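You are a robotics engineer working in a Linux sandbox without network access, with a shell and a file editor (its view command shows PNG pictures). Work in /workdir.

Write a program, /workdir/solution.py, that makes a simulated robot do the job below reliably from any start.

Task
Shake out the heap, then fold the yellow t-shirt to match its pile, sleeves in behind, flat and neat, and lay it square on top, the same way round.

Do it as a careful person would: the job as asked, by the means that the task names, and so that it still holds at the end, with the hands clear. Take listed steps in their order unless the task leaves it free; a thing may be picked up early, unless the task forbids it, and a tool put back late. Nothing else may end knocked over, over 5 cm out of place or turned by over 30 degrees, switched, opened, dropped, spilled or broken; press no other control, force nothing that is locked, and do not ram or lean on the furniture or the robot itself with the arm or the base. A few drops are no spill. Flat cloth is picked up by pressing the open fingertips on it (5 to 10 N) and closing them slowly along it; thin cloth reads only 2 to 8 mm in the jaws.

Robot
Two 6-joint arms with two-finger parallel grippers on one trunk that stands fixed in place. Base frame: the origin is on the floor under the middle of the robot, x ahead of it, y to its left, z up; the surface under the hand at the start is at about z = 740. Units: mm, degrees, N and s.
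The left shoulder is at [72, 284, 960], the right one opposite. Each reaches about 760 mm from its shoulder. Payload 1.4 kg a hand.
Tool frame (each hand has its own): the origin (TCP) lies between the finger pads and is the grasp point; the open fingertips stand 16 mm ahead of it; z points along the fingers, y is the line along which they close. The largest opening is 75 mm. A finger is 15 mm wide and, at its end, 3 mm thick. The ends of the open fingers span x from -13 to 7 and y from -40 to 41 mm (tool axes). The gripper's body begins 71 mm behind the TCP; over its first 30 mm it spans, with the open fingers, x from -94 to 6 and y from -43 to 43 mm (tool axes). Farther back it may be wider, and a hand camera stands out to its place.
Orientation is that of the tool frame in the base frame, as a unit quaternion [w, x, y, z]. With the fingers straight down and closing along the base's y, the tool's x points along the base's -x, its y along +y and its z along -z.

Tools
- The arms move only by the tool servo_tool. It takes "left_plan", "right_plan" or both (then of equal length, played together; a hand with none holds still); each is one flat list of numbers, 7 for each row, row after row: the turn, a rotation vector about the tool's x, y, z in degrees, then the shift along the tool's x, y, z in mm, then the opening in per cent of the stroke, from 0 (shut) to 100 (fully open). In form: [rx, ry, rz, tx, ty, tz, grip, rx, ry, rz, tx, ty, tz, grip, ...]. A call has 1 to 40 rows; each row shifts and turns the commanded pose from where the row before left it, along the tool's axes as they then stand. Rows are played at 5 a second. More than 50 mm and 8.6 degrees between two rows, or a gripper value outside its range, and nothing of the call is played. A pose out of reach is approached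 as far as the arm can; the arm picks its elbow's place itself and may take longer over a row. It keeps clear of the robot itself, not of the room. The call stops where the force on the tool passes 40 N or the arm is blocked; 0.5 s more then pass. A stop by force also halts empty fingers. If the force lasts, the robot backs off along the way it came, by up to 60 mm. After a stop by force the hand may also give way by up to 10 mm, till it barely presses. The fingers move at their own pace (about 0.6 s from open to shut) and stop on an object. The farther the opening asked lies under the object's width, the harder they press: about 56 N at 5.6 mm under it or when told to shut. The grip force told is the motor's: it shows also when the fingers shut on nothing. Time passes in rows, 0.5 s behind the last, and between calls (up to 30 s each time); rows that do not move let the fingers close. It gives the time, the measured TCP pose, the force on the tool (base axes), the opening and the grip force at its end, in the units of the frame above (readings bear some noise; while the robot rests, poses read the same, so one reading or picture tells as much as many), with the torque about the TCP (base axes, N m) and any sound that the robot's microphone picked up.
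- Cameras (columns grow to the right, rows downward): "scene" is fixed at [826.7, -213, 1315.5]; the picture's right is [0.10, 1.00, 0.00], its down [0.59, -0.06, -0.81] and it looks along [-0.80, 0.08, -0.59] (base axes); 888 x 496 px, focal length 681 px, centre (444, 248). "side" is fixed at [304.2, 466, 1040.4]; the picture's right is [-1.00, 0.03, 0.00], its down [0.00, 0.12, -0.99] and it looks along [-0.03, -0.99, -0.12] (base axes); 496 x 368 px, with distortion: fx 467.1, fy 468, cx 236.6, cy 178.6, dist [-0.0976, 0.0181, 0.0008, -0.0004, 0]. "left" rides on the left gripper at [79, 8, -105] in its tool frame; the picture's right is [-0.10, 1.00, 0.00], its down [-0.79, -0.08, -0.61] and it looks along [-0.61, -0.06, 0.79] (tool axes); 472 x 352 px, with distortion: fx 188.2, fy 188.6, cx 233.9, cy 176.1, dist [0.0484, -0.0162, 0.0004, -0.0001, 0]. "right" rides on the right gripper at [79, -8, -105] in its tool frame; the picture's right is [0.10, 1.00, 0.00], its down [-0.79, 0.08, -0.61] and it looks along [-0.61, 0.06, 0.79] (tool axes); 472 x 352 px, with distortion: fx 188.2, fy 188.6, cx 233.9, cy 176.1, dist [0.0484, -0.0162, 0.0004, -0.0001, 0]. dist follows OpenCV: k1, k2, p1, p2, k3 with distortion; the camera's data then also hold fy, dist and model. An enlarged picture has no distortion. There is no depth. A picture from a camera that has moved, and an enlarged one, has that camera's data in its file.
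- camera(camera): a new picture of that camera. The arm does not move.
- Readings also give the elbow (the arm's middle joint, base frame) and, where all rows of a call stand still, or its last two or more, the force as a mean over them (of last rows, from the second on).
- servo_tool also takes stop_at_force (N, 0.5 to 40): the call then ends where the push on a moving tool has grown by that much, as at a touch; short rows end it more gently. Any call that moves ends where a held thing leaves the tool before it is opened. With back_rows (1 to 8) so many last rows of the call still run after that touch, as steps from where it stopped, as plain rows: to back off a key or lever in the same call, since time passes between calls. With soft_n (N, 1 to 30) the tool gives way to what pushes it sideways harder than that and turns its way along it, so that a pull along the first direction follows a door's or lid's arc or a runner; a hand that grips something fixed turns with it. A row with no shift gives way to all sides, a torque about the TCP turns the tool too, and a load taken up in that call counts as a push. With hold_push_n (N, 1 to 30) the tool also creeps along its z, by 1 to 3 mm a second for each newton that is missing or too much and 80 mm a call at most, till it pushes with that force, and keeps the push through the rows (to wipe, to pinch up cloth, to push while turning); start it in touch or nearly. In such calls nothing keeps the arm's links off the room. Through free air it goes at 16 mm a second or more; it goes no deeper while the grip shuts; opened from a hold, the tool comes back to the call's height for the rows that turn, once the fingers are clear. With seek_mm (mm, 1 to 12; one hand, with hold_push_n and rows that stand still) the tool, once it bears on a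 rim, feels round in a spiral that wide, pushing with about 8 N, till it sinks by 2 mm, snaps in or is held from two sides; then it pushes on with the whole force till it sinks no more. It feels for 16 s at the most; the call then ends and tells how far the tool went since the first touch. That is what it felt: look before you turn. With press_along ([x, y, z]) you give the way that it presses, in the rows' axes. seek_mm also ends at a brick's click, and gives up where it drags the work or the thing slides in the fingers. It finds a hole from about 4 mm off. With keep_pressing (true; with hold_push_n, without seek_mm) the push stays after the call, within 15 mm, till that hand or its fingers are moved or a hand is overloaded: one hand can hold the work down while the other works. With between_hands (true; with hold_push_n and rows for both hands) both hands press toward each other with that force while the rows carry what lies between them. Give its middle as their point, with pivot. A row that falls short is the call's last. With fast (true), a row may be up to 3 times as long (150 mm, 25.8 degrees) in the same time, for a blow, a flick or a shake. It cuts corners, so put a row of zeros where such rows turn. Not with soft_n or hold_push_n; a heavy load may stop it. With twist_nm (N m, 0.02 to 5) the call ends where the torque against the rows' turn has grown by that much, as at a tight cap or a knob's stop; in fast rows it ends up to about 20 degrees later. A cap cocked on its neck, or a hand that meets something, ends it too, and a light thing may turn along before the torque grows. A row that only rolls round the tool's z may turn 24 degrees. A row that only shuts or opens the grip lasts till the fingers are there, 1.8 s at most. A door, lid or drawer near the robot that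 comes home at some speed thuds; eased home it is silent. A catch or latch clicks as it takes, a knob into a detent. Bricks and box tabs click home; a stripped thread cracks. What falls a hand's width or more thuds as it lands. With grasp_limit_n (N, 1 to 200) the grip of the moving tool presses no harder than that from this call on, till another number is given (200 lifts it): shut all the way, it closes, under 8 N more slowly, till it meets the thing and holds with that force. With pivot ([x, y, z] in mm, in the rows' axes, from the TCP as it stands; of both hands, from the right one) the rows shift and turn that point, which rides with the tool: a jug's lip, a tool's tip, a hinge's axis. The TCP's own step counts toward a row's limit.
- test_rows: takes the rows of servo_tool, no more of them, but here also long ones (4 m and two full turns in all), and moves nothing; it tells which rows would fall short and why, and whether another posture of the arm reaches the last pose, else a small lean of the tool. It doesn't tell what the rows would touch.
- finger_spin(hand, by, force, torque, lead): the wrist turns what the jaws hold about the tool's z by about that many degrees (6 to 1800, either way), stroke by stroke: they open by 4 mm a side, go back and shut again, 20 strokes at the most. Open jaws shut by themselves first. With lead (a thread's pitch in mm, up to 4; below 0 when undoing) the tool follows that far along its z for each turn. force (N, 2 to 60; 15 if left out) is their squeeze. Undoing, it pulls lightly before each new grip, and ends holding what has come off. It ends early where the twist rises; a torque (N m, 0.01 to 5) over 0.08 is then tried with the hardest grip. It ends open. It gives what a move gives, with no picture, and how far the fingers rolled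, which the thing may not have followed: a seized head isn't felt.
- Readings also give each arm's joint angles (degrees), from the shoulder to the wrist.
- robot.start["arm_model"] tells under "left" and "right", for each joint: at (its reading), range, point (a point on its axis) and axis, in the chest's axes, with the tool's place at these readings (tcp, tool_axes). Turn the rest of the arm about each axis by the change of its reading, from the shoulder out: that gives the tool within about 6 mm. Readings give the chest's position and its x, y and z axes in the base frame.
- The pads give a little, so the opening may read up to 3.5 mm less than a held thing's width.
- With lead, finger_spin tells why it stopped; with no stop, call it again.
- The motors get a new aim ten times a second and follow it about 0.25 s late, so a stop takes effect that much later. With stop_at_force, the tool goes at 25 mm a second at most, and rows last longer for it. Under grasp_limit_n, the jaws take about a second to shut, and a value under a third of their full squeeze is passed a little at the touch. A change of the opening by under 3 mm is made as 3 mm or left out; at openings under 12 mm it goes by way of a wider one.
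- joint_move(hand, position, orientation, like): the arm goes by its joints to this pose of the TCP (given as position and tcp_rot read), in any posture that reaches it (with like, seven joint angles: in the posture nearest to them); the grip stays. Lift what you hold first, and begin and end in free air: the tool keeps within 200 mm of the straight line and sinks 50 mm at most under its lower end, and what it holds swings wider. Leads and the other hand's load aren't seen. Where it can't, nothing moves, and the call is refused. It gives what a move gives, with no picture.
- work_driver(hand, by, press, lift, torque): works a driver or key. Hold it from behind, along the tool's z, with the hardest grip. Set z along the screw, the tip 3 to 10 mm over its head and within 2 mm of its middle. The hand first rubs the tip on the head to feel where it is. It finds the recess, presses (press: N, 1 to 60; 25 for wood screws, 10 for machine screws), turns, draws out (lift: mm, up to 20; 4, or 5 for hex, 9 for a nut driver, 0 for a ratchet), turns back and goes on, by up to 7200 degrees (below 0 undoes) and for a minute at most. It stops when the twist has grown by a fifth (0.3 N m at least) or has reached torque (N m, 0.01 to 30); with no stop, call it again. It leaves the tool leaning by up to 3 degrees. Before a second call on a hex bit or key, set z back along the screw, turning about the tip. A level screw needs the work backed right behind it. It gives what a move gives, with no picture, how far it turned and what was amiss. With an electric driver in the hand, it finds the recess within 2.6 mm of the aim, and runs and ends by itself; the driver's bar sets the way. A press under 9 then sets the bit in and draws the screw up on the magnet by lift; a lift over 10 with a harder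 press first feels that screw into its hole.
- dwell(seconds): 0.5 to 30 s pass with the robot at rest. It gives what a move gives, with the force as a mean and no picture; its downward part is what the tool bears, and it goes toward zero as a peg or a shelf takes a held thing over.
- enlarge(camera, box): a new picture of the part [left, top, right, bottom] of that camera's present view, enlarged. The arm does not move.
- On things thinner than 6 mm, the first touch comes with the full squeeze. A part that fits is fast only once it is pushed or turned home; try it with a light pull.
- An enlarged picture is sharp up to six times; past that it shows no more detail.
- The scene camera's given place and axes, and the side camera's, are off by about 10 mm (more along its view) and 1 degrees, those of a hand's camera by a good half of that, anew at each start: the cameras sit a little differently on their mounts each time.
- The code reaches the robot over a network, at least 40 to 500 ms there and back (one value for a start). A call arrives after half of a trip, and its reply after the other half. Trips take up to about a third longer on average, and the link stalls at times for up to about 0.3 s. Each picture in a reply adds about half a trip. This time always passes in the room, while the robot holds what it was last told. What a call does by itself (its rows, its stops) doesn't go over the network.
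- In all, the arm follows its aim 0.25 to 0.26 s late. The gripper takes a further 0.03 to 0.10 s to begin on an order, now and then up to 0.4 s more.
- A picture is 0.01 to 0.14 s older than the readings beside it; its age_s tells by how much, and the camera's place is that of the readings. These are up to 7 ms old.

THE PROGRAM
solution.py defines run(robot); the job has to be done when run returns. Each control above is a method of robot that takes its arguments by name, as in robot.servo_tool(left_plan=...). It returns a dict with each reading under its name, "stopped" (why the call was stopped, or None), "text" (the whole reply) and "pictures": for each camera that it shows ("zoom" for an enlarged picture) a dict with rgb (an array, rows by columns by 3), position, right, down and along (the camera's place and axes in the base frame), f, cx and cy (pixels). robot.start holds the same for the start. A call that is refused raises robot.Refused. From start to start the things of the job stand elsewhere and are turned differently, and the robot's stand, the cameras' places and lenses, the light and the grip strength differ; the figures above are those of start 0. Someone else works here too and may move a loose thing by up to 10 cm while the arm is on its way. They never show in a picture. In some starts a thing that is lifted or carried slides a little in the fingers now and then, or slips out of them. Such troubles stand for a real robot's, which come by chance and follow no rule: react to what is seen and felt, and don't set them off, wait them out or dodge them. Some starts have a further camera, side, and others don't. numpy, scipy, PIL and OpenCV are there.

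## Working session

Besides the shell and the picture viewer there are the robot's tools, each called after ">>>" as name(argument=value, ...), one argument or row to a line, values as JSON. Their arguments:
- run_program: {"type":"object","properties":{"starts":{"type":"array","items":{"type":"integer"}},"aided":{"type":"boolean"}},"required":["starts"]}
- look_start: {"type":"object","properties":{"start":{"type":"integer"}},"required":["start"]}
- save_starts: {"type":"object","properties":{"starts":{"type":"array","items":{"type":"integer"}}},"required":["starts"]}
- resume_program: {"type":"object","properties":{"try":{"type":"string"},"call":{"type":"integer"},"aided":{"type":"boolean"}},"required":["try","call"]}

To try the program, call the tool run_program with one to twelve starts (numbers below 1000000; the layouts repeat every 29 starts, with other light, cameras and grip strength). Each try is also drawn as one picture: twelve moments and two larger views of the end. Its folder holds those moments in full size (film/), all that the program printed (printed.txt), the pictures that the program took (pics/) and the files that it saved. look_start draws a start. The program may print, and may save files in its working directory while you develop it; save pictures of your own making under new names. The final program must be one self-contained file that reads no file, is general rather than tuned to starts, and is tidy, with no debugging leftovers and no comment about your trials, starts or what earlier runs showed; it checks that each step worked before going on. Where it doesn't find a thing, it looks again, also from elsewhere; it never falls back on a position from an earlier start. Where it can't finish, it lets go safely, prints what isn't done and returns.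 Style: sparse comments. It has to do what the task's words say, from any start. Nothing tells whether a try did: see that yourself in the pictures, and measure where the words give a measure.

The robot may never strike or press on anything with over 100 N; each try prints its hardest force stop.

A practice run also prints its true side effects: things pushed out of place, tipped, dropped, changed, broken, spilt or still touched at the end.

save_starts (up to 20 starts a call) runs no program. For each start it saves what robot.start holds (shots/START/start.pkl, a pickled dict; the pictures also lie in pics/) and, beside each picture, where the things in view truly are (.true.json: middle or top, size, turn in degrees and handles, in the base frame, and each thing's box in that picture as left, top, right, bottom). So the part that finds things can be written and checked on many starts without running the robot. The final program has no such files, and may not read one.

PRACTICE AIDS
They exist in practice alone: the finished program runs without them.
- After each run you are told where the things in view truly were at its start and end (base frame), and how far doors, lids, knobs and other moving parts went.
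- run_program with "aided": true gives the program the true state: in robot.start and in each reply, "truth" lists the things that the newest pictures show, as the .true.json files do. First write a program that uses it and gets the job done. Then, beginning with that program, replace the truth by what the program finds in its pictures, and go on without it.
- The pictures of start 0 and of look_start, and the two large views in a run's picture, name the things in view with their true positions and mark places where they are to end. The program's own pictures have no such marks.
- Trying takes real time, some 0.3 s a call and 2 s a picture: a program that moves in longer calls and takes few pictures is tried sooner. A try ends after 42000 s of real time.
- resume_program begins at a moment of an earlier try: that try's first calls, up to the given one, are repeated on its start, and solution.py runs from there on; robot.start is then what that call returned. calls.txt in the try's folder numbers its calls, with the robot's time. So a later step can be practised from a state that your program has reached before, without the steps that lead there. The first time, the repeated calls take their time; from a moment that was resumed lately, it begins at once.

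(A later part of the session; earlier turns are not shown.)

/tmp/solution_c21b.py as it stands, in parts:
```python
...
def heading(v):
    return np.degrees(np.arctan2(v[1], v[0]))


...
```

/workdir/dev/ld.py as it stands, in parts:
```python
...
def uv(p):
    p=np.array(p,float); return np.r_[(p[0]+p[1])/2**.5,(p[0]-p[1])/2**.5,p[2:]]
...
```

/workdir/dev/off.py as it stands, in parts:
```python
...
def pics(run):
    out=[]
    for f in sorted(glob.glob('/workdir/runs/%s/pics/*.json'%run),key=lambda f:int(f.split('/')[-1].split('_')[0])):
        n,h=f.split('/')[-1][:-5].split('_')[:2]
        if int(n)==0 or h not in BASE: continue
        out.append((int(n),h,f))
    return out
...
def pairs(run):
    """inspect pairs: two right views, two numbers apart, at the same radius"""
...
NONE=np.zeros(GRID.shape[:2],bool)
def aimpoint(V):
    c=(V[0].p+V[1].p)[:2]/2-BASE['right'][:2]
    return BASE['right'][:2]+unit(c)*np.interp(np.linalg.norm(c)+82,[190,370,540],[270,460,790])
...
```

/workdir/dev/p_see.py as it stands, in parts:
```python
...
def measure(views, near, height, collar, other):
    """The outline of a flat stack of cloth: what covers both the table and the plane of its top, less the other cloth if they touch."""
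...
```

View /workdir/v/a.jpg

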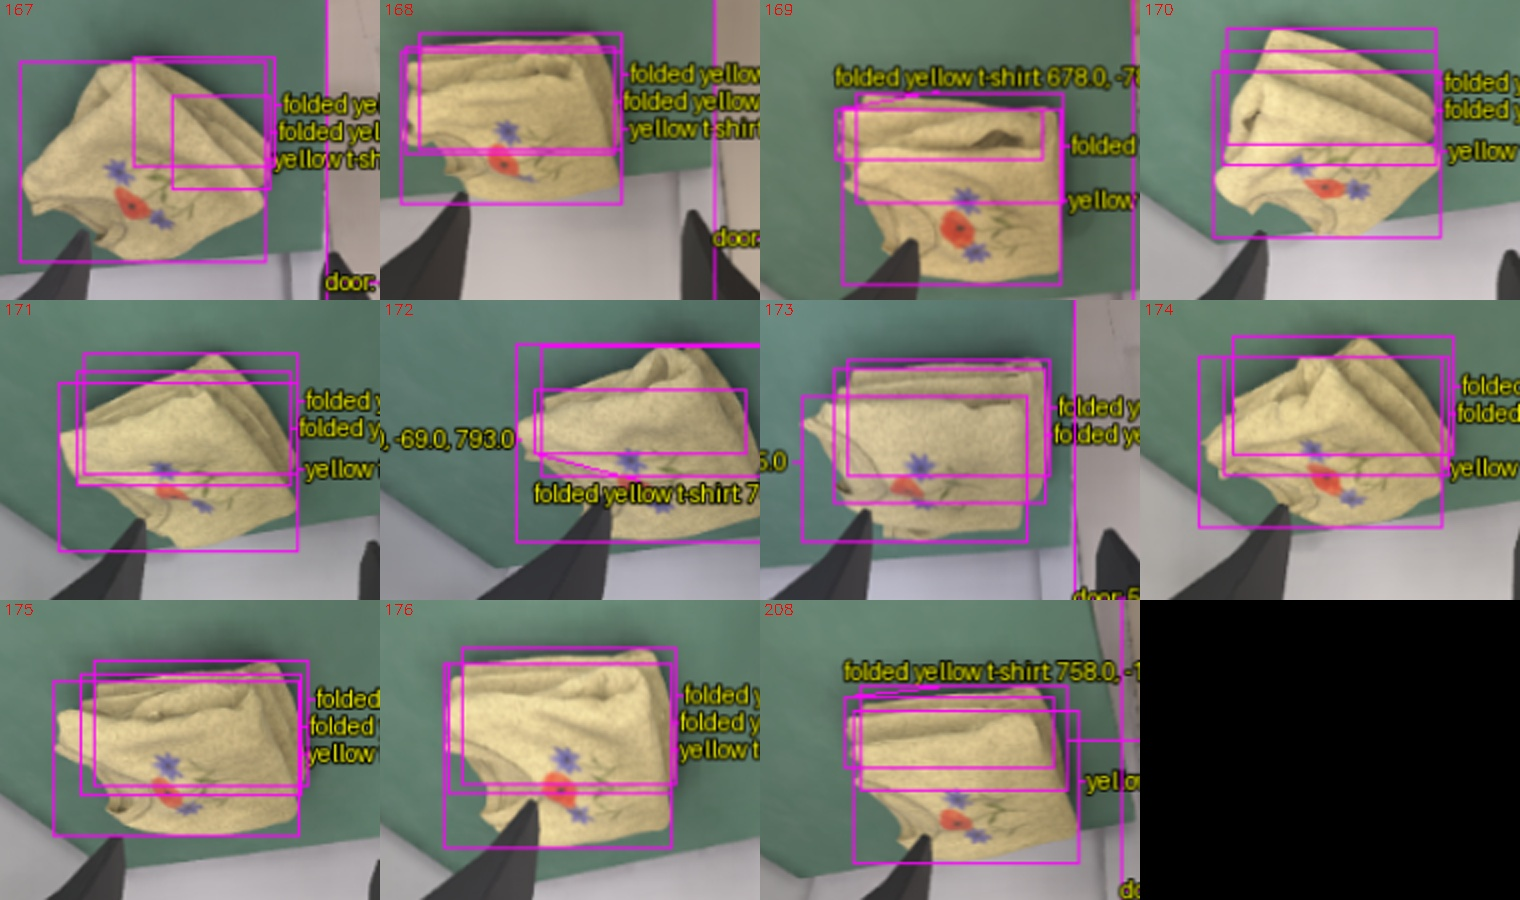

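```bash
cd /workdir/dev; cat packs.py story.py; python3 off.py 116_start167 6 86; cp ../v/a.jpg ../v/c.jpg; grep -n -i -E "stopp|force stop|thud|left the" ../runs/116_start175/calls.txt | cut -c1-220 | head -20; head -c 900 ../runs/116_start175/calls.txt; python3 packs.py '116_start17[35]'
```

```text
from off import *
ims=[]
for r in sorted(glob.glob('/workdir/runs/%s'%sys.argv[1]),key=lambda d:int(d.split('start')[1])):
    run=r.split('/')[-1]; PP=pairs(run); home=measure(PP[0][1],aimpoint(PP[0][1]),40,None,NONE); prev=-99; L=[]
    for n,V in PP:
        a=aimpoint(V)
        if uv(a)[0]<170 and n>prev+70:
            prev=n
            try: b=measure(V,a,22,T(-1,0),NONE)
            except Failed: continue
            L.append((n,V,b))
    for k,(n,V,b) in enumerate(L):
        if len(L)==1 and len(sys.argv)>2 and run[9:] not in sys.argv[2:]: continue
        print(run,n,'rejected' if k<len(L)-1 else 'kept','%.3f'%b.fill,b.size-home.size-PLUMP,len(b.red),len(home.red),(b.red.mean(0)-b.middle)@np.array([b.across,b.collar]).T)
        c=uv(b.middle); im,pt=tmosaic(V,int(c[0]-130),int(c[0]+130),int(c[1]-130),int(c[1]+130),1,764)
        cv2.putText(im,'%s %d %s'%(run[9:],n,'rejected' if k<len(L)-1 else ''),(3,14),0,.5,(255,0,0),1); ims.append(im[:259,:259])
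sheet(ims,6,'a')
from off import *
run=sys.argv[1]; cal=cals(run)
C=[l.split() for l in open('/workdir/runs/%s/calls.txt'%run)]; T={int(c[0]):float(c[1]) for c in C}; T[0]=0
P=[(int(c[0]),h,f) for c,(n,h,f) in zip([c for c in C if c[3]=='camera'],pics(run))][20:]; JM={int(c[0]) for c in C if c[3]=='joint_move'}; Z={n:json.load(open(f))['position'][2] for n,h,f in P}
groups=[]
for n,h,f in P:
    if Z[n]<1050: continue
    if groups and n-groups[-1][-1][0]<=2: groups[-1].append((n,h,f))
    else: groups.append([(n,h,f)])
ims=[]; hand={n:h for n,h,f in P}
for g,nx in zip(groups,groups[1:]):
    if len(g)<3: continue
    print(g[0][0],' '.join(hand[k][0].upper() if k in hand else 'JM' if k in JM else '%.1f'%(T[k]-T[k-1]) for k in range(g[-1][0]+1,nx[0][0])))
    im,pt=tmosaic([cal[h].correct(getview(f,h)) for n,h,f in g[:3]],-250,500,280,900,2.5)
    cv2.putText(im,str(g[0][0]),(30,14),0,.5,(255,255,0),1); ims.append(im)
sheet(ims,5,'b')
53 [460.3 517.2] theta 55 [167.4 197.3] 0.95
337 [313.1 441.4] theta 174 [173.7 185.4] 0.93
349 [488.7 528.6] theta 87 [170.1 204.7] 0.91
359 [439.1 444.1] theta 90 [168.3 189.5] 0.93
370 [445.1 457.2] theta 82 [167.8 193.2] 0.92
381 [453.  472.2] theta 72 [167.3 196.8] 0.90
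393 [471.6 499.9] theta 57 [171.6 198.9] 0.89
1 1.7 s servo_tool
2 3.2 s servo_tool
3 3.6 s camera
4 5.9 s servo_tool
5 6.2 s camera
6 8.3 s servo_tool
7 8.6 s camera
8 10.7 s servo_tool
9 11.1 s camera
10 13.6 s servo_tool
11 13.9 s camera
12 16.1 s servo_tool
13 16.5 s camera
14 18.5 s servo_tool
15 18.9 s camera
16 21.2 s servo_tool
17 21.6 s camera
18 23.9 s servo_tool
19 24.2 s camera
20 26.3 s servo_tool
21 26.6 s camera
22 28.9 s servo_tool
23 29.3 s camera
24 31.3 s servo_tool
25 31.7 s camera
26 33.5 s servo_tool
27 35.6 s servo_tool
28 35.9 s camera
29 38.4 s servo_tool
30 38.8 s camera
31 40.9 s servo_tool
32 41.2 s camera
33 44.1 s servo_tool
34 44.5 s camera
35 46.9 s servo_tool
36 47.4 s camera
37 49.4 s servo_tool
38 49.7 s camera
39 52.4 s servo_tool
40 52.7 s camera
41 55.1 s servo_tool
42 55.5 s camera
43 57.9 s servo_tool
44 75.0 s servo_tool
45 75.4 s camera
46 77.1 s servo_tool
47 77.4 s camera
48 79.8 s servo_t116_start173 250 rejected 0.952 [-23.1  -0.8] 224 178 [ 8.  -0.1]
116_start173 475 rejected 0.712 [ 71.5 160.9] 0 178 [nan nan]
116_start173 759 rejected 0.716 [ 89.5 150.9] 0 178 [nan nan]
116_start173 863 kept 0.926 [-10.2  -8.4] 195 178 [-2.7 13.2]
116_start175 235 rejected 0.897 [ 8.4 14.7] 210 172 [ 1.6 21.2]
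116_start175 512 rejected 0.830 [108.6 163.1] 0 172 [nan nan]
116_start175 590 rejected 0.886 [-5.7  9.2] 219 172 [16.7 18.8]
116_start175 895 rejected 0.896 [ 4.2 -5.4] 200 172 [15.4  7.6]
116_start175 1071 rejected 0.864 [ 71.3 -48.4] 0 172 [nan nan]
116_start175 1174 kept 0.901 [-0.9  4. ] 239 172 [10.   9.5]/workdir/dev/packs.py:14: RuntimeWarning: Mean of empty slice.
  print(run,n,'rejected' if k<len(L)-1 else 'kept','%.3f'%b.fill,b.size-home.size-PLUMP,len(b.red),len(home.red),(b.red.mean(0)-b.middle)@np.array([b.across,b.collar]).T)
numpy/_core/_methods.py:136: RuntimeWarning: invalid value encountered in divide
  ret = um.true_divide(
```

View /workdir/v/c.jpg

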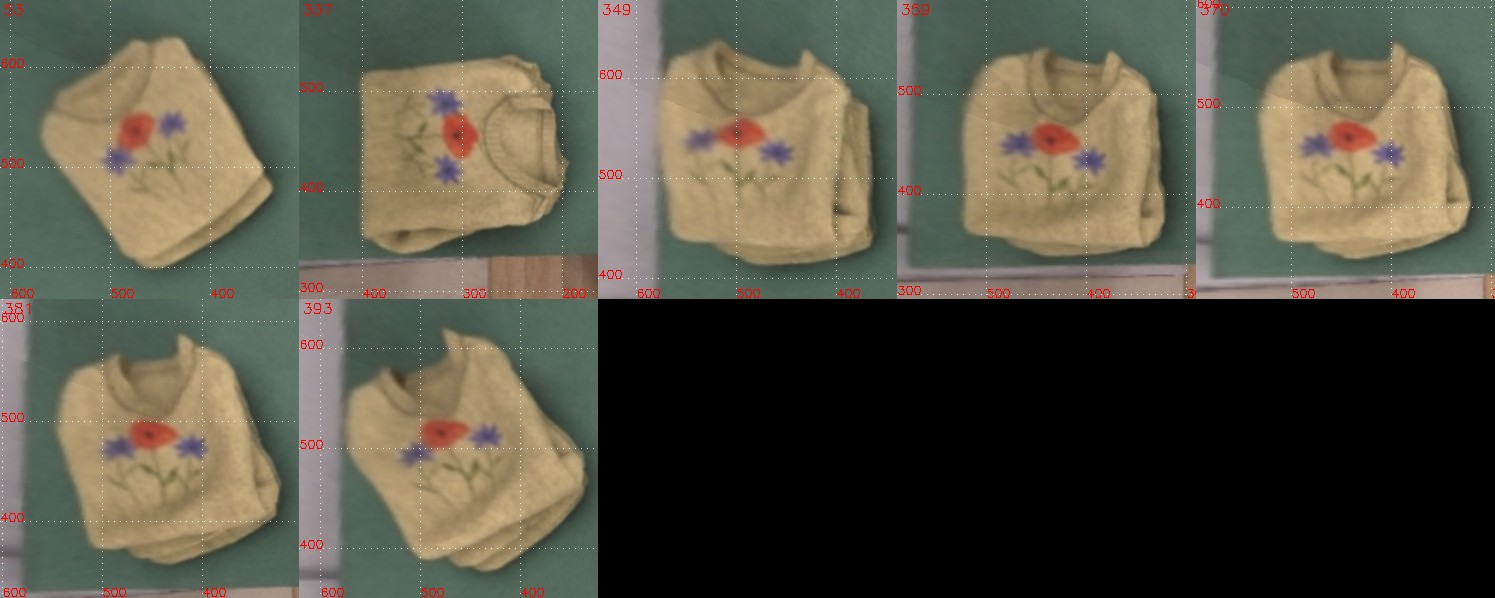

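```bash
cd /workdir/dev; cat p_hands.py
```

```text
# ---------------------------------------------------------------- handling cloth

def tool_axes(closing, tilt=(0.0, 0.0)):
    """Fingers down and closing along a heading, then tilted by a horizontal vector of degrees."""
    return turned(np.r_[-left_of(tilt), 0]) @ rot(UP, closing - 90) @ rot(Y, 180)


SPAN, FLIP = 425.0, 25.0
Grip = namedtuple("Grip", "xy normal scoop tolerance turn", defaults=(0, 30.0, 0.0))
Bite = namedtuple("Bite", "p R opening shift scoop")


class Hands(Rig):
    shift, level = {}, 40.0

    def level_poses(self, hand, p, closings):
        """Poses at p with both fingertips level, for each closing heading and tilt, and how awkward each one is."""
        closing, tilt = (a.ravel() for a in np.meshgrid(closings, np.arange(-64, 65, 4.0), indexing="ij"))
        R = rot(UP, closing - 90) @ rot(Y, 180 - tilt)
        p = p + np.outer(7.5 * np.abs(np.sin(np.radians(tilt))), UP)
        roll = inverse(hand, p, R)[0][5]
        good = reachable(hand, p, R, self.front) & (slack(hand, p - 20 * UP, R) > 3) & (slack(hand, p + 50 * UP, R) > 3) & (abs(roll) < 104)
        cost = (tilt / 35) ** 2 + (roll / 200) ** 2 + (np.maximum(BEAM + 70 - (p + R @ BULK[0])[:, 0], 0) / 30) ** 2
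        return p, R, closing, roll, np.where(good, cost, np.inf)

    def pinch_poses(self, hand, grip):
        """Level poses that close along the grip's normal or near it and leave room to turn."""
        xy = grip.xy + self.front[:2] * max(0, self.front[2] + 18 - grip.xy @ self.front[:2])
        p, R, closing, roll, cost = self.level_poses(hand, at(xy), heading(grip.normal) + np.arange(0, 360, 7.5))
        return p, R, cost + (wrap(closing - heading(grip.normal), 180) / grip.tolerance) ** 2 + (np.maximum(abs(roll - grip.turn) - 105, 0) / 30) ** 2

    def poses_like(self, hand, wanted, first, last):
        """Poses at last whose stance also reaches first, and how far each one is from the wanted axes."""
        stances = np.mgrid[-32:73:8, -48:49:8, -104:105:13].reshape(3, -1)
        before, R = (axes_of(hand, p, stances) for p in (first, last))
        parts = last + BULK @ np.swapaxes(R, 1, 2)
        grazing = (sample(grown(self.clutter, 35), parts[..., :2]) > 0) & (parts[..., 2] < TABLE + 120)
        good = reachable(hand, first, before, self.front) & reachable(hand, last, R, self.front) & ~grazing.any(1)
        return np.tile(last, (len(R), 1)), R, np.where(good, np.sum((before - wanted) ** 2 * [1, 3, 1], axis=(1, 2)), np.inf)

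    def choose_poses(self, options, apart, off_beam):
        """Of each hand's poses, the least awkward ones that keep the arms off the beam and apart, if they can by as much as wished."""
        def rated(hand, cost, p, R):
            return cost + (max(0, off_beam - beam_gap(skeleton(hand, p, R))) / 9) ** 2, skeleton(hand, p + 62 * UP, R), (p, R)

        ranked = [[rated(h, cost[k], p[k], R[k]) for k in np.argsort(cost)[:200] if np.isfinite(cost[k])] for h, (p, R, cost) in options.items()]
        best, least = None, np.inf
        for option in sorted(itertools.product(*ranked), key=lambda poses: sum(pose[0] for pose in poses)):
            costs, arms, poses = zip(*option)
            if sum(costs) >= least:
                break
            room = clearance(arms) if len(arms) > 1 else np.inf
            cost = sum(costs) + (max(0, apart - room) / 16) ** 2
            if room > 20 and cost < least:
                best, least = dict(zip(options, poses)), cost
        if best is None:
            raise OutOfReach("the cloth lies out of reach")
        return best

    def bite(self, p, R, normal, scoop, deeper):
        """How to close on the cloth. The inner fingertip stays and pins it; in a scoop the outer one starts on the table beyond its edge."""
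        way = R[:2, 1] * np.sign(R[:2, 1] @ normal + 1e-6)
        plain = Bite(p - np.r_[normal * deeper, 0], R, 26.0, -way * 11 * min(1.0, 2 * way @ normal), False)
        if not scoop:
            return plain
        rims = [min(54, to_rim(grown(self.mask, 4), p[:2], side * way)) for side in (1, -1)]
        if sum(rims) <= 60:
            return Bite(p + np.r_[way * (rims[0] - rims[1]) / 2 - normal * deeper, 0], R, sum(rims) + 10, np.zeros(2), True)
        way, rim = (way, rims[0]) if rims[0] <= rims[1] + 25 * way @ normal else (-way, rims[1])
        if rim > 33:
            return plain
        outer, inner = rim + 4 - deeper, scoop + deeper
        tilted = rot(np.r_[left_of(way), 0], min(8, 13.5 - inner / 2)) @ R
        return Bite(p + np.r_[way * (outer - inner) / 2, 3], tilted, outer + inner, -way * (outer + inner - 5) / 2, True)

    def approach(self, poses, grips, above):
        paths = {}
        for h, (p, stance) in poses.items():
            now, hover = self.target(h)[0], 90 if h == "right" else max(above, 55)
            lifted, over = (np.r_[now[:2], max(now[2], p[2] + hover)], None, None), (p + hover * UP, stance, grips[h])
            paths[h] = [lifted, over if h == "right" else lifted, over, (p + above * UP, None, None)]
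        self.go(speed=75, turn=16, **paths)

    def aim(self, hand, p, height):
        """The command that brings the hovering hand over p, by its own camera and its tracking error."""
        self.shift[hand], agreement = misplacement(self.view(hand), self.mask, self.pile.mask, p[:2], height)
        self.note("aim", hand, uv(self.shift[hand]), agreement, self.lag(hand))
        if agreement < 0.6:
            raise Failed("the cloth is not where it was seen")
        return p + np.r_[self.shift[hand] - self.lag(hand)[:2], 0]

    def depth(self, hand, p, extra):
        """How far below a surface the hand is commanded so as to press on it: the arm is softer the farther it reaches."""
        return np.interp(np.linalg.norm((p - BASE[hand])[:2]), [220, 350, 700], [4, 9 + extra, 24 + extra])

    def pressing(self, hand, p, depth):
        """The command that presses at p; a stretched arm would slide outward."""
        out = (p - BASE[hand])[:2]
        return p - np.r_[unit(out) * min(19, depth * np.interp(np.linalg.norm(out), [420, 560, 700], [0.1, 0.5, 0.62])), depth]

    def press(self, points, extra=0.0):
        """Sets the fingertips down until the soft arm gives way, and tells how deep each hand is then commanded."""
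        depth = {h: self.depth(h, p, extra) for h, p in points.items()}
        paths = {h: [(p + 8 * UP, None, None), (self.pressing(h, p, depth[h]), None, None, 3)] for h, p in points.items()}
        for _ in range(4):
            self.go(speed=18, **paths)
            short = [h for h in points if self.lag(h)[2] < min(11, self.depth(h, points[h], 0) + 3) and self.force(h)[2] < 12]
            if not short:
                break
            depth.update({h: min(1.4 * depth[h], 1.2 * depth[h] + 4) for h in short})
            paths = {h: [(self.pressing(h, p, depth[h]), None, None, 2)] for h, p in points.items()}
        return depth

    def pinch(self, **grips):
        """Takes the cloth at its edge and tells which mapped points the hands hold. A hand that misses bites deeper."""
        chosen, empty = self.choose_poses({h: self.pinch_poses(h, grip) for h, grip in grips.items()}, 40, 14), list(grips)
        for deeper in (0, 7, 12):
            self.close_on({h: self.bite(*chosen[h], unit(grips[h].normal), grips[h].scoop * (deeper < 10), deeper) for h in empty})
            if not deeper:
                untouched = dict(self.shift)
            empty = [h for h in grips if self.opening(h) < 1.5]
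            if not empty:
                held, self.shift = {h: self.position(h)[:2] - self.shift[h] for h in grips}, untouched
                return held
        raise Failed("the fingers did not catch the cloth")

    def close_on(self, bites):
        width = {h: b.opening / 0.75 for h, b in bites.items()}
        meet = {h: np.r_[b.shift, 0] for h, b in bites.items()}
        camera = min((b.R @ BULK[0])[2] for b in bites.values())
        self.approach({h: (b.p, stance_of(h, b.p, b.R)) for h, b in bites.items()}, width, np.clip(85 - camera, 34, 70))
        points = {h: self.aim(h, b.p, 8 if b.scoop else 3) for h, b in bites.items()}
        depth = self.press(points, 3)
        self.note("pressed", *points)
        lead = {h: b.scoop * abs(left_of((b.p - BASE[h])[:2]) @ unit(b.shift) / 600) ** 2 for h, b in bites.items()}
        steps = ((0.35, 0.6, 0), (0.7, 1, 2), (1, 0.8, 0), (1, 0.3, 3))
        self.go(**{h: [(self.pressing(h, p + meet[h] * (k + ahead * lead[h]), depth[h] + sink), None, width[h] * max(0, 1 - 1.2 * k))
                       for k, ahead, sink in steps] for h, p in points.items()})
        self.note("closed", *points)
        self.go(**{h: [(p + meet[h] + 12 * UP, None, 0)] for h, p in points.items()})
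        self.note("pinched", *points)

    def holding(self, *hands):
        return all(self.opening(h) > 0.6 for h in hands)

    def tilted(self, hand, p, tilt, turn=0.0):
        """The stance at p that keeps the present closing heading, turned, and tilts the fingers."""
        return stance_of(hand, p, tool_axes(self.closing(hand) + turn, tilt))

    def let_go(self, width=36, **away):
        """Opens a little and draws the fingers off, each hand its given way, and up."""
        steps = ((2, 0, 0.6), (6, 0, 1), (22, 3, 1), (32, 20, 1), (34, 70, 1))
        self.go(**{h: [(self.target(h)[0] + np.r_[way * a, b], None, width * c) for a, b, c in steps] for h, way in away.items()})

    def closing(self, hand):
        R = axes_of(hand, *self.target(hand))
        upright = turned(np.degrees(np.arccos(-R[2, 2])) * unit(np.cross(R[:, 2], -UP))) @ R
        return heading(upright[:2, 1])

    def upright(self, hand, p, closing, most=20):
        """A stance with the fingers down; the left hand leans away from the right arm when it comes near."""
        stance = stance_of(hand, p, tool_axes(closing))
        if hand == "right":
            return stance
        return 30, np.interp(p[:2] @ self.along, [-40, 100], [-25, 0]), np.clip(stance[2], -30, most)

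    def pair(self, points, turn):
        """Poses for both hands close together, leaning apart as far as they must."""
        inward = unit((points["left"] - points["right"])[:2])
        for lean in range(0, 40, 4):
            stances = {"left": np.add(self.upright("left", points["left"], self.closing("left") + turn, 100), (lean, 0, 0)),
                       "right": self.tilted("right", points["right"], inward * lean, turn)}
            poses = {h: within_reach(h, points[h], stances[h], self.front) for h in BASE}
            if clearance([skeleton(h, p, axes_of(h, p, stance)) for h, (p, stance) in poses.items()]) > 16:
                break
        return {h: (*pose, None) for h, pose in poses.items()}

    def take_line(self):
        """Notes how far apart the hands hold the cloth and how they stand to the line between them."""
        line = (self.position("right") - self.position("left"))[:2]
        self.apart = np.linalg.norm(line)
        self.twist = {h: self.closing(h) - heading(line) for h in BASE}

    def line(self, middle, height, across):
        """Both hands holding the cloth along across, which points from the left hand to the right."""
        points = {h: at(middle + side * across * self.apart / 2, height) for h, side in zip(BASE, (-1, 1))}
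        return {h: (p, self.upright(h, p, heading(across) + self.twist[h]), None) for h, p in points.items()}

    def both(self, rows):
        return {h: [row[h] for row in rows] for h in BASE}

    def stretch(self, middle, height, across, step):
        """Draws the hands apart until the cloth holds them back."""
        while self.apart < SPAN:
            self.apart = min(self.apart + step, SPAN)
            self.go(**self.both([self.line(middle, height, across)]))
            span = np.linalg.norm(self.position("left") - self.position("right"))
            self.note("stretch", self.apart, span)
            if np.linalg.norm(self.target("left")[0] - self.target("right")[0]) > span + 16 or not self.holding(*BASE):
                self.apart = span + 2
                break

    def clear_left(self):
        p = self.target("left")[0]
        self.go(speed=90, turn=18, left=[(0.5 * (p + PARKED["left"]) + 30 * UP, (25, 0, 0), None), (PARKED["left"], (10, 0, 0), 100)])

    def turn_over(self, outward, goal, arch, floor=13):
        """Carries the edge in the right hand over to goal in an arch, turning the hand as the cloth turns."""
        start = self.position("right")[:2]
        turn = np.clip(-2 * wrap(self.closing("right") - heading(outward), 180), -60, 60)
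        height = arch * np.linalg.norm(goal - start) / 2
        points = [at(start + (goal - start) * (1 - np.cos(a)) / 2, floor + max(0, height - floor + 3) * np.sin(a)) for a in np.radians([40, 70, 100, 130, 160, 180])]
        self.go(speed=35, turn=14, right=[(p, self.tilted("right", p, outward * 40 * k, turn * k), None) for p, k in zip(points, (0.1, 0.3, 0.55, 0.8, 1, 1))])
        self.note("folded", "right")
        self.let_go(right=-outward)

    def turn_over_with_both(self, down, pull, goals):
        """Lifts the edge in both hands, draws the cloth back by pull, and carries the edge over to the goals."""
        flip = rot(np.r_[left_of(down), 0], FLIP)
        ends = {h: self.poses_like(h, flip @ axes_of(h, *self.target(h)), at(goals[h], 20), at(goals[h] + 62 * down, 40)) for h in BASE}
        paths = {}
        for h, (end, R) in self.choose_poses(ends, 20, 30).items():
            start, stance = self.position(h)[:2] + pull, self.target(h)[1]
            way, change = goals[h] - start, stance_of(h, end, R) - stance
            sag = np.interp(np.linalg.norm(start + way / 2 - BASE[h][:2]), [580, 675], [0, 8])
            paths[h] = [(at(start + 16 * down - back, 62 + sag), None, None) for back in (pull, 0)]
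            for a in np.radians([65, 95, 125, 150, 168, 180]):
                share = (1 - np.cos(a)) / 2
                paths[h].append((at(start + way * share, 20 + (0.42 * way @ down - 20 + sag) * np.sin(a)), stance + change * share, None))
        self.go(speed=32, **paths)
        self.note("halved", *BASE)
        self.let_go(26, left=1.8 * down, right=1.8 * down)
        self.clear_left()

    def slide(self, start, goal, closing, turn, height=4.0, extra=3.0):
        """Presses the open fingertips on cloth and slides it over the table, turning it."""
        closings = np.arange(0, 360, 5.0)
        steps = [self.level_poses("right", at(start + (goal - start) * k, height), closings + turn * k) for k in np.linspace(0, 1, 7)]
        costs = np.array([cost.reshape(len(closings), -1) for *_, cost in steps])
        rolls = np.take_along_axis(np.array([step[3] for step in steps]).reshape(costs.shape), costs.argmin(2)[..., None], 2)[..., 0]
        totals = costs.min(2).sum(0) + (wrap(closings - closing, 180) / 15) ** 2 + np.where(np.abs(np.diff(rolls, axis=0)).max(0) > 90, np.inf, 0)
        if np.isinf(totals.min()):
            raise OutOfReach("the cloth cannot be slid that far")
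        picks = totals.argmin() * costs.shape[2] + costs[:, totals.argmin()].argmin(1)
        poses = [(p[k], stance_of("right", p[k], R[k])) for (p, R, *_), k in zip(steps, picks)]
        self.approach({"right": poses[0]}, {"right": 100}, 30)
        lag = self.lag("right") * [1, 1, 0]
        depth = self.press({"right": poses[0][0] - lag}, extra)["right"]
        self.note("pressed", "right")
        depths = depth * np.array([self.depth("right", p, extra) for p, _ in poses]) / self.depth("right", poses[0][0], extra)
        self.go(speed=22, turn=8, right=[(self.pressing("right", p, d), stance, None) for (p, stance), d in zip(poses[1:], depths[1:])])
        self.go(right=[(self.target("right")[0] + np.r_[goal - self.position("right")[:2], 0], None, None)])
        self.note("slid", "right")
        self.go(right=[(at(goal, height + 15), None, None), (at(goal, height + 90), None, None)])

    def rise(self, *hands):
        low = [h for h in hands if self.target(h)[0][2] < TABLE + 110]
        if low:
            self.go(**{h: [(at(self.target(h)[0], 150), None, None)] for h in low})

    def draw(self, start, goal):
        """Draws the pile by the flat of a finger, set short of its middle to keep the hand's body off it, and feels its height."""
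        out = start - BASE["right"][:2]
        p, way = at(start - unit(out) * np.clip(np.linalg.norm(out) - 705, 32, 50), self.level), np.r_[goal - start, 0]
        self.rise("right")
        self.go(right=[(p + 80 * UP, (58, 0, 90), 0), (p + 20 * UP, None, None)])
        self.press({"right": p}, 18)
        self.note("on pile", "right")
        end = self.position("right") + way + 6 * UP
        self.go(speed=16, right=[(self.target("right")[0] + way, None, None)])
        self.go(speed=16, right=[(self.target("right")[0] + (end - self.position("right")) * [1, 1, 0], None, None)])
        self.note("drawn", "right")
        self.go(right=[(end + 12 * UP, None, None), (end + 110 * UP, (30, 0, 45), 100)])
        self.level = end[2] - TABLE

    def shunt(self, points, most):
        """Pushes with the shut fingertips through points with the way they face, leaning sideways by most degrees, and backs off."""
        roll = np.copysign(90, np.mean([wrap(heading(facing) - radial("right", xy)) for xy, facing in points]))

        def pose(xy, facing, short, height):
            reach = np.linalg.norm(xy - BASE["right"][:2])
            side = np.interp(reach, [520, 680], [26, 3]) * np.sin(np.radians(heading(facing) - radial("right", xy)))
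            return at(xy - short * facing, height), (np.interp(reach, [450, 700], [32, 58]), np.clip(side, -most, most), roll), 0

        self.reached = 0
        self.rise("right")
        self.go(right=[pose(*points[0], 50, 130), pose(*points[0], 42, 36)])
        self.go(speed=16, right=[pose(*points[0], 38, 14), pose(*points[0], 26, 9)])
        self.note("behind", "right")
        points = [(xy - self.lag("right")[:2], facing) for xy, facing in points]
        with suppress(Stopped):
            for k in range(0, len(points), 2):
                height = 6.5 - 0.9 * self.lag("right")[2]
                self.go(speed=14, turn=5, guard=14, right=[pose(*point, 0, height) for point in points[k:k + 2]])
                self.note("pushing", "right")
        self.note("pushed", "right")
        self.reached = np.argmin([np.linalg.norm(xy - self.position("right")[:2]) for xy, _ in points])
        self.go(right=[pose(self.target("right")[0][:2], points[self.reached][1], *back) for back in ((30, 12), (60, 60), (80, 150))])

    def survey(self, xy, near=-190, far=170):
        """Views from above of the table around xy."""
        head, radius = radial("right", xy), np.linalg.norm(xy - BASE["right"][:2])
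        radii = np.clip(np.linspace(radius + near + 30, radius + far - 110, 3 if far - near > 300 else 2), 220, 500)
        self.rise("right")
        return [self.look("right", polar("right", head, r, 1000), (0, 0, 0)) for r in radii]

    def inspect(self, xy):
        """Two views of a small thing, from its left and from its right."""
        distance = np.linalg.norm(xy - BASE["right"][:2])
        radius, spread = np.interp(distance, [270, 460, 790], [190, 370, 540]), np.degrees(58 / distance)
        self.rise("right")
        return [self.look("right", polar("right", radial("right", xy) + side * spread, radius, 1000), (0, 0, 0)) for side in (-1, 1)]

    def note(self, *what):
        pass
```

```bash
cd /workdir/dev; cat > backs.py <<'E'
from off import *
for r in sorted(sum([glob.glob('/workdir/runs/%s'%g) for g in sys.argv[1:]],[]),key=lambda d:int(d.split('start')[1])):
    run=r.split('/')[-1]; PP=pairs(run); last=[n for n,h,f in pics(run) if h=='left'][-1]
    k=next((i for i,(n,V) in enumerate(PP) if n>last),len(PP)-1); txt=run
    for i,(n,V) in enumerate(PP[:1]+PP[k:]):
        try:
            b=measure(V,aimpoint(V),86 if i else 40,None,NONE); txt+=' | %d,%d,%.0f'%(*uv(b.middle).round(),(45-heading(b.collar))%360)
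        except Failed: txt+=' | ?'
    print(txt)
E
python3 backs.py '116_*' '099_*'; tail -62 ../runs/116_start167/calls.txt | tr '\n' ';'
```

```text
099_start151 | 422,655,103 | 278,543,183 | 368,646,114 | 438,658,101
099_start152 | 482,629,117 | 309,465,168 | 364,536,126 | 486,604,115
099_start153 | 503,525,78 | 302,522,171 | 379,498,153 | 513,531,85
099_start154 | 476,641,118 | 307,522,185 | 394,541,191 | 470,646,129
099_start156 | 509,556,98 | 282,422,170 | 417,536,106 | 516,540,91
099_start157 | 447,488,90 | 298,433,176 | 346,426,165 | 451,487,98
099_start158 | 442,616,98 | 310,448,163 | 348,557,155 | 445,609,105
099_start159 | 485,534,82 | 319,452,162 | 385,515,123 | 479,519,90 | 479,536,83
099_start164 | 378,689,71 | 264,583,180 | 389,648,115 | 425,656,280 | 433,685,262 | 386,680,261
099_start165 | 445,501,85 | 311,472,166 | 329,456,163 | 448,493,82
099_start166 | 334,652,90 | 276,593,186 | 200,545,185 | 323,634,96
116_start167 | 460,517,55 | 313,441,174 | 489,529,87 | 439,444,90 | 445,457,82 | 453,472,72 | 472,500,57
116_start168 | 501,533,90 | 310,468,166 | 411,522,95 | 483,543,105 | 508,541,95
116_start169 | 440,548,99 | 326,474,169 | 421,528,95 | 439,530,106
116_start170 | 476,614,54 | 297,465,162 | 419,497,87 | 476,577,44 | 484,592,48
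116_start171 | 469,613,81 | 309,518,172 | 470,595,87 | 474,617,82
116_start172 | 438,561,72 | 305,551,168 | 351,536,143 | 461,560,82
116_start173 | 486,504,93 | 292,471,169 | 363,451,164 | 483,483,96
116_start174 | 467,641,91 | 285,449,177 | 308,528,153 | 405,601,121 | 467,596,90 | 471,639,80
116_start175 | 484,608,95 | 292,496,177 | 364,562,117 | 403,584,119 | 479,594,98
116_start176 | 368,611,97 | 299,524,161 | 387,574,104 | 378,624,107
099_start179 | 455,588,88 | 311,598,175 | 374,576,154 | 393,564,150 | 467,585,193
116_start193 | 378,687,72 | 302,549,172 | 367,609,118 | 389,614,111 | 398,649,90 | 405,666,77
116_start208 | 455,588,88 | 308,580,174 | 370,557,148 | 460,590,99
291 384.8 s servo_tool;292 386.3 s servo_tool;293 387.2 s servo_tool;294 394.2 s servo_tool;295 395.9 s servo_tool;296 397.5 s servo_tool;297 399.6 s servo_tool;298 399.8 s camera;299 401.1 s servo_tool;300 401.2 s camera;301 404.2 s servo_tool;302 405.5 s servo_tool;303 409.2 s servo_tool;304 413.6 s servo_tool;305 417.8 s servo_tool;306 421.7 s servo_tool;307 423.1 s servo_tool;308 425.6 s servo_tool;309 425.7 s camera;310 427.0 s servo_tool;311 427.1 s camera;312 430.3 s servo_tool;313 431.7 s servo_tool;314 433.9 s servo_tool;315 434.9 s servo_tool;316 436.8 s servo_tool;317 438.4 s servo_tool;318 438.6 s camera;319 439.9 s servo_tool;320 440.0 s camera;321 442.9 s servo_tool;322 444.1 s servo_tool;323 446.5 s servo_tool;324 448.7 s servo_tool;325 449.5 s joint_move;326 451.0 s servo_tool;327 453.4 s servo_tool;328 453.5 s camera;329 454.9 s servo_tool;330 455.0 s camera;331 457.8 s servo_tool;332 459.0 s servo_tool;333 461.4 s servo_tool;334 463.1 s servo_tool;335 464.4 s servo_tool;336 465.2 s joint_move;337 466.9 s servo_tool;338 469.3 s servo_tool;339 469.4 s camera;340 470.7 s servo_tool;341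 470.9 s camera;342 473.8 s servo_tool;343 475.0 s servo_tool;344 477.1 s servo_tool;345 478.4 s servo_tool;346 479.8 s servo_tool;347 481.1 s servo_tool;348 482.6 s servo_tool;349 485.0 s servo_tool;350 485.1 s camera;351 486.4 s servo_tool;352 486.6 s camera;
```

```bash
cd /workdir/dev; cat ld.py | head -30; grep -n "class Box" -A48 p_see.py; grep -n "^def measure" -A32 p_see.py; grep -n "def go" -B2 -A75 p_rig.py | head -150; nproc
```

```text
import pickle,glob,os,sys
import numpy as np, cv2
from vis import sheet
src=''.join(open('/workdir/dev/'+f).read() for f in ('p_geo.py','p_rig.py','p_see.py','p_hands.py','p_job.py') if os.path.exists('/workdir/dev/'+f))
exec(compile(src,'lib','exec'))
np.set_printoptions(precision=1,suppress=True,linewidth=200)
def tab(u,v,z=740): return np.array([(u+v)/2**.5,(u-v)/2**.5,z])
def uv(p):
    p=np.array(p,float); return np.r_[(p[0]+p[1])/2**.5,(p[0]-p[1])/2**.5,p[2:]]
def load(f):
    d=pickle.load(open(f,'rb'))
    cal={}
    for h,c in d['cal'].items():
        cal[h]=Calibration(h); cal[h].__dict__.update(c)
        if 'gripper' in c: cal[h].clear=ndimage.binary_erosion(~c['gripper'],iterations=4)
    V=[]
    old=cal['right'].x[12]>.2 and 'gripper' in d['cal']['right']
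    if old:
        X=pickle.load(open('/workdir/dev/newcal.pkl','rb'))[int(f.split('start')[1].split('/')[0])]
        for h in cal: cal[h].x=X[h]
    for x in d['views']:
        v=View.__new__(View); v.__dict__.update(x); V.append(v)
        if old: cal[v.hand].correct(v)
        if not hasattr(v,'clear'):
            v.clear=cal[v.hand].clear
    for v in V:
        if getattr(v,'colour',None) is None: v.colour=table_colour([w for w in V if w.hand==v.hand],v.clear) if not any(getattr(w,'colour',None) is not None and w.hand==v.hand for w in V) else [w.colour for w in V if getattr(w,'colour',None) is not None and w.hand==v.hand][0]
    d['views']=V; d['cal']=cal
    return d
def tmosaic(views,u0=-250,u1=620,v0=280,v1=980,s=1.5,z=743):
246:class Box:
247-    """A folded shirt's outline: its middle, the way its collar points, its width and its length."""
248-
249-    def __init__(self, mask, collar):
250-        rim = outline(mask)
251-        angle = cv2.minAreaRect(rim.astype(np.float32))[2]
252-        self.collar = toward(heading(collar) + wrap(angle - heading(collar), 90))
253-        self.across = left_of(self.collar)
254-        low, high = np.percentile(rim @ np.transpose([self.across, self.collar]), [6, 94], axis=0)
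255-        self.middle = (low + high) / 2 @ [self.across, self.collar]
256-        self.size = high - low
257-        self.fill = mask.sum() * CELL ** 2 / np.prod(self.size)
258-
259-    def place(self, across, along):
260-        return self.middle + across * self.across + along * self.collar
261-
262-    def moved(self, middle, turn):
263-        box = copy.copy(self)
264-        box.middle, box.collar = middle, toward(heading(self.collar) + turn)
265-        box.across = left_of(box.collar)
266-        return box
267-
268-    def turn_to(self, other):
269-        return wrap(heading(other.collar) - heading(self.collar))
270-
271-    def between(self, other, k):
272-        return self.moved(self.middle + k * (other.middle - self.middle), k * self.turn_to(other))
273-
274-
275-def nearest(masks, xy):
276-    if not masks:
277-        raise Failed("no yellow cloth is to be seen")
278-    return min(masks, key=lambda m: np.linalg.norm(GRID[m].mean(0) - xy))
279-
280-
281-def measure(views, near, height, collar, other):
282-    """The outline of a flat stack of cloth: what covers both the table and the plane of its top, less the other cloth if they touch."""
283-    low, top = TopView(views, 0.2 * height), TopView(views, 0.8 * height)
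284-    for cloth in (low.cloth & top.cloth, low.cloth & top.cloth & ~grown(other, 6)):
285-        mask = nearest(pieces(grown(grown(cloth, -8), 8), 12000), near)
286-        if mask.sum() * CELL ** 2 < 50000:
287-            break
288-    red, blue = (GRID[layer & mask] for layer in (top.red, top.blue))
289-    if collar is None:
290-        if min(len(red), len(blue)) < 20:
291-            raise Failed("the print on the pile is not to be seen")
292-        collar = left_of(np.linalg.svd(blue - blue.mean(0), full_matrices=False)[2][0])
293-        collar *= np.sign(collar @ (red.mean(0) - blue.mean(0)))
294-    box = Box(mask, collar)
281:def measure(views, near, height, collar, other):
282-    """The outline of a flat stack of cloth: what covers both the table and the plane of its top, less the other cloth if they touch."""
283-    low, top = TopView(views, 0.2 * height), TopView(views, 0.8 * height)
284-    for cloth in (low.cloth & top.cloth, low.cloth & top.cloth & ~grown(other, 6)):
285-        mask = nearest(pieces(grown(grown(cloth, -8), 8), 12000), near)
286-        if mask.sum() * CELL ** 2 < 50000:
287-            break
288-    red, blue = (GRID[layer & mask] for layer in (top.red, top.blue))
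289-    if collar is None:
290-        if min(len(red), len(blue)) < 20:
291-            raise Failed("the print on the pile is not to be seen")
292-        collar = left_of(np.linalg.svd(blue - blue.mean(0), full_matrices=False)[2][0])
293-        collar *= np.sign(collar @ (red.mean(0) - blue.mean(0)))
294-    box = Box(mask, collar)
295-    box.mask, box.red, box.blue, box.hidden = mask, red, blue, GRID[grown(mask, 8) & (top.quality == 0)]
296-    return box
162-            return False
163-
164:    def go(self, speed=60.0, turn=12.0, guard=None, **paths):
165-        """Moves one or both hands; raises Stopped if the motion is cut short."""
166-        steps = self.plan(paths, speed, turn)
167-        while steps:
168-            steps, plans = self.rows(steps)
169-            rows = np.reshape(list(plans.values()), (-1, 7))
170-            fast = np.linalg.norm(rows[:, :3], axis=1).max() > 8.5 or np.linalg.norm(rows[:, 3:6], axis=1).max() > 49
171-            self.last = self.robot.servo_tool(fast=bool(fast), **plans, **({"stop_at_force": guard} if guard else {}))
172-            short = re.search(r"as far as the arm can: row (\d+).*short by ([\d.]+) mm", self.last["text"])
173-            done = min(int(short.group(1)) if short else 40, len(steps))
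174-            for h, (pose, grip) in steps[done - 1].items():
175-                self.command[h], self.grip[h] = pose, grip
176-            if why := self.last["stopped"]:
177-                for h in paths:
178-                    self.grip[h] = 0.0 if self.opening(h) < 12 else min(100.0, self.opening(h) / 0.75)
179-                    self.settle(h)
180-                raise Stopped(why)
181-            for h in re.findall(r"(left|right) hand out of reach", self.last["text"]):
182-                self.settle(h)
183-            if short and float(short.group(2)) > 20:
184-                raise Stopped("a pose was out of reach")
185-            steps = steps[done:]
186-
187-    def settle(self, hand):
188-        """Commands the pose in which the hand stands, since after a motion was cut short the command is not known."""
189-        self.command[hand] = self.reading(hand)
190-        with suppress(self.robot.Refused):
191-            self.last = self.robot.joint_move(hand=hand, position=self.last[hand + "_position"], orientation=self.last[hand + "_tcp_rot"],
192-                                              like=self.last[hand + "_joint angles"])
193-
194-    def view(self, hand):
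195-        return self.cal[hand].correct(View(self.robot.camera(camera=hand)["pictures"][hand], hand))
196-
197-    def look(self, hand, p, stance):
198-        self.go(**{hand: [(p, stance, 100), (None, None, None)]})
199-        return self.view(hand)
200-
201-    def park(self, hand):
202-        self.go(**{hand: [(PARKED[hand], (10, 0, 0), 100)]})
203-
204-    def calibrate(self):
205-        self.park("left")
206-        views = [self.look("right", polar("right", *pose[:3]), pose[3:]) for pose in SURVEY["right"]]
207-        self.park("right")
208-        views += [self.look("left", polar("left", *pose[:3]), pose[3:]) for pose in SURVEY["left"]]
209-        self.park("left")
210-        calibrate(self.cal, views)
211-        return views
212-
213-
214-PARKED = {"left": np.array([310.0, 290.0, 985.0]), "right": np.array([280.0, -400.0, 995.0])}
215-# heading, radius, height; lean, side lean, roll
216-SURVEY = {
217-    "right": [(-30, 230, 985, 0, 0, 0), (-25, 330, 995, 5, 15, -50), (-22, 465, 955, 10, 20, -95), (-8, 545, 935, 25, 0, -60),
218-              (5, 570, 965, 35, -15, 0), (22, 485, 985, 22, -15, 50), (25, 365, 995, 10, -25, 95), (10, 265, 1025, 10, 0, 45),
219-              (0, 310, 1125, 32, 0, 0), (15, 175, 965, 15, 20, -20), (-15, 205, 925, 10, -20, 25), (0, 325, 925, -15, 0, 0)],
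220-    "left": [(-45, 385, 985, 15, 0, 0), (-42, 525, 965, 25, -20, 60), (-48, 590, 965, 35, -10, 100), (-55, 610, 950, 40, 10, 10),
221-             (-62, 550, 975, 28, 20, -50), (-62, 445, 1035, 25, 10, -95), (-55, 410, 1115, 38, -15, -20), (-52, 485, 895, 15, 0, 25)],
222-}
2
```

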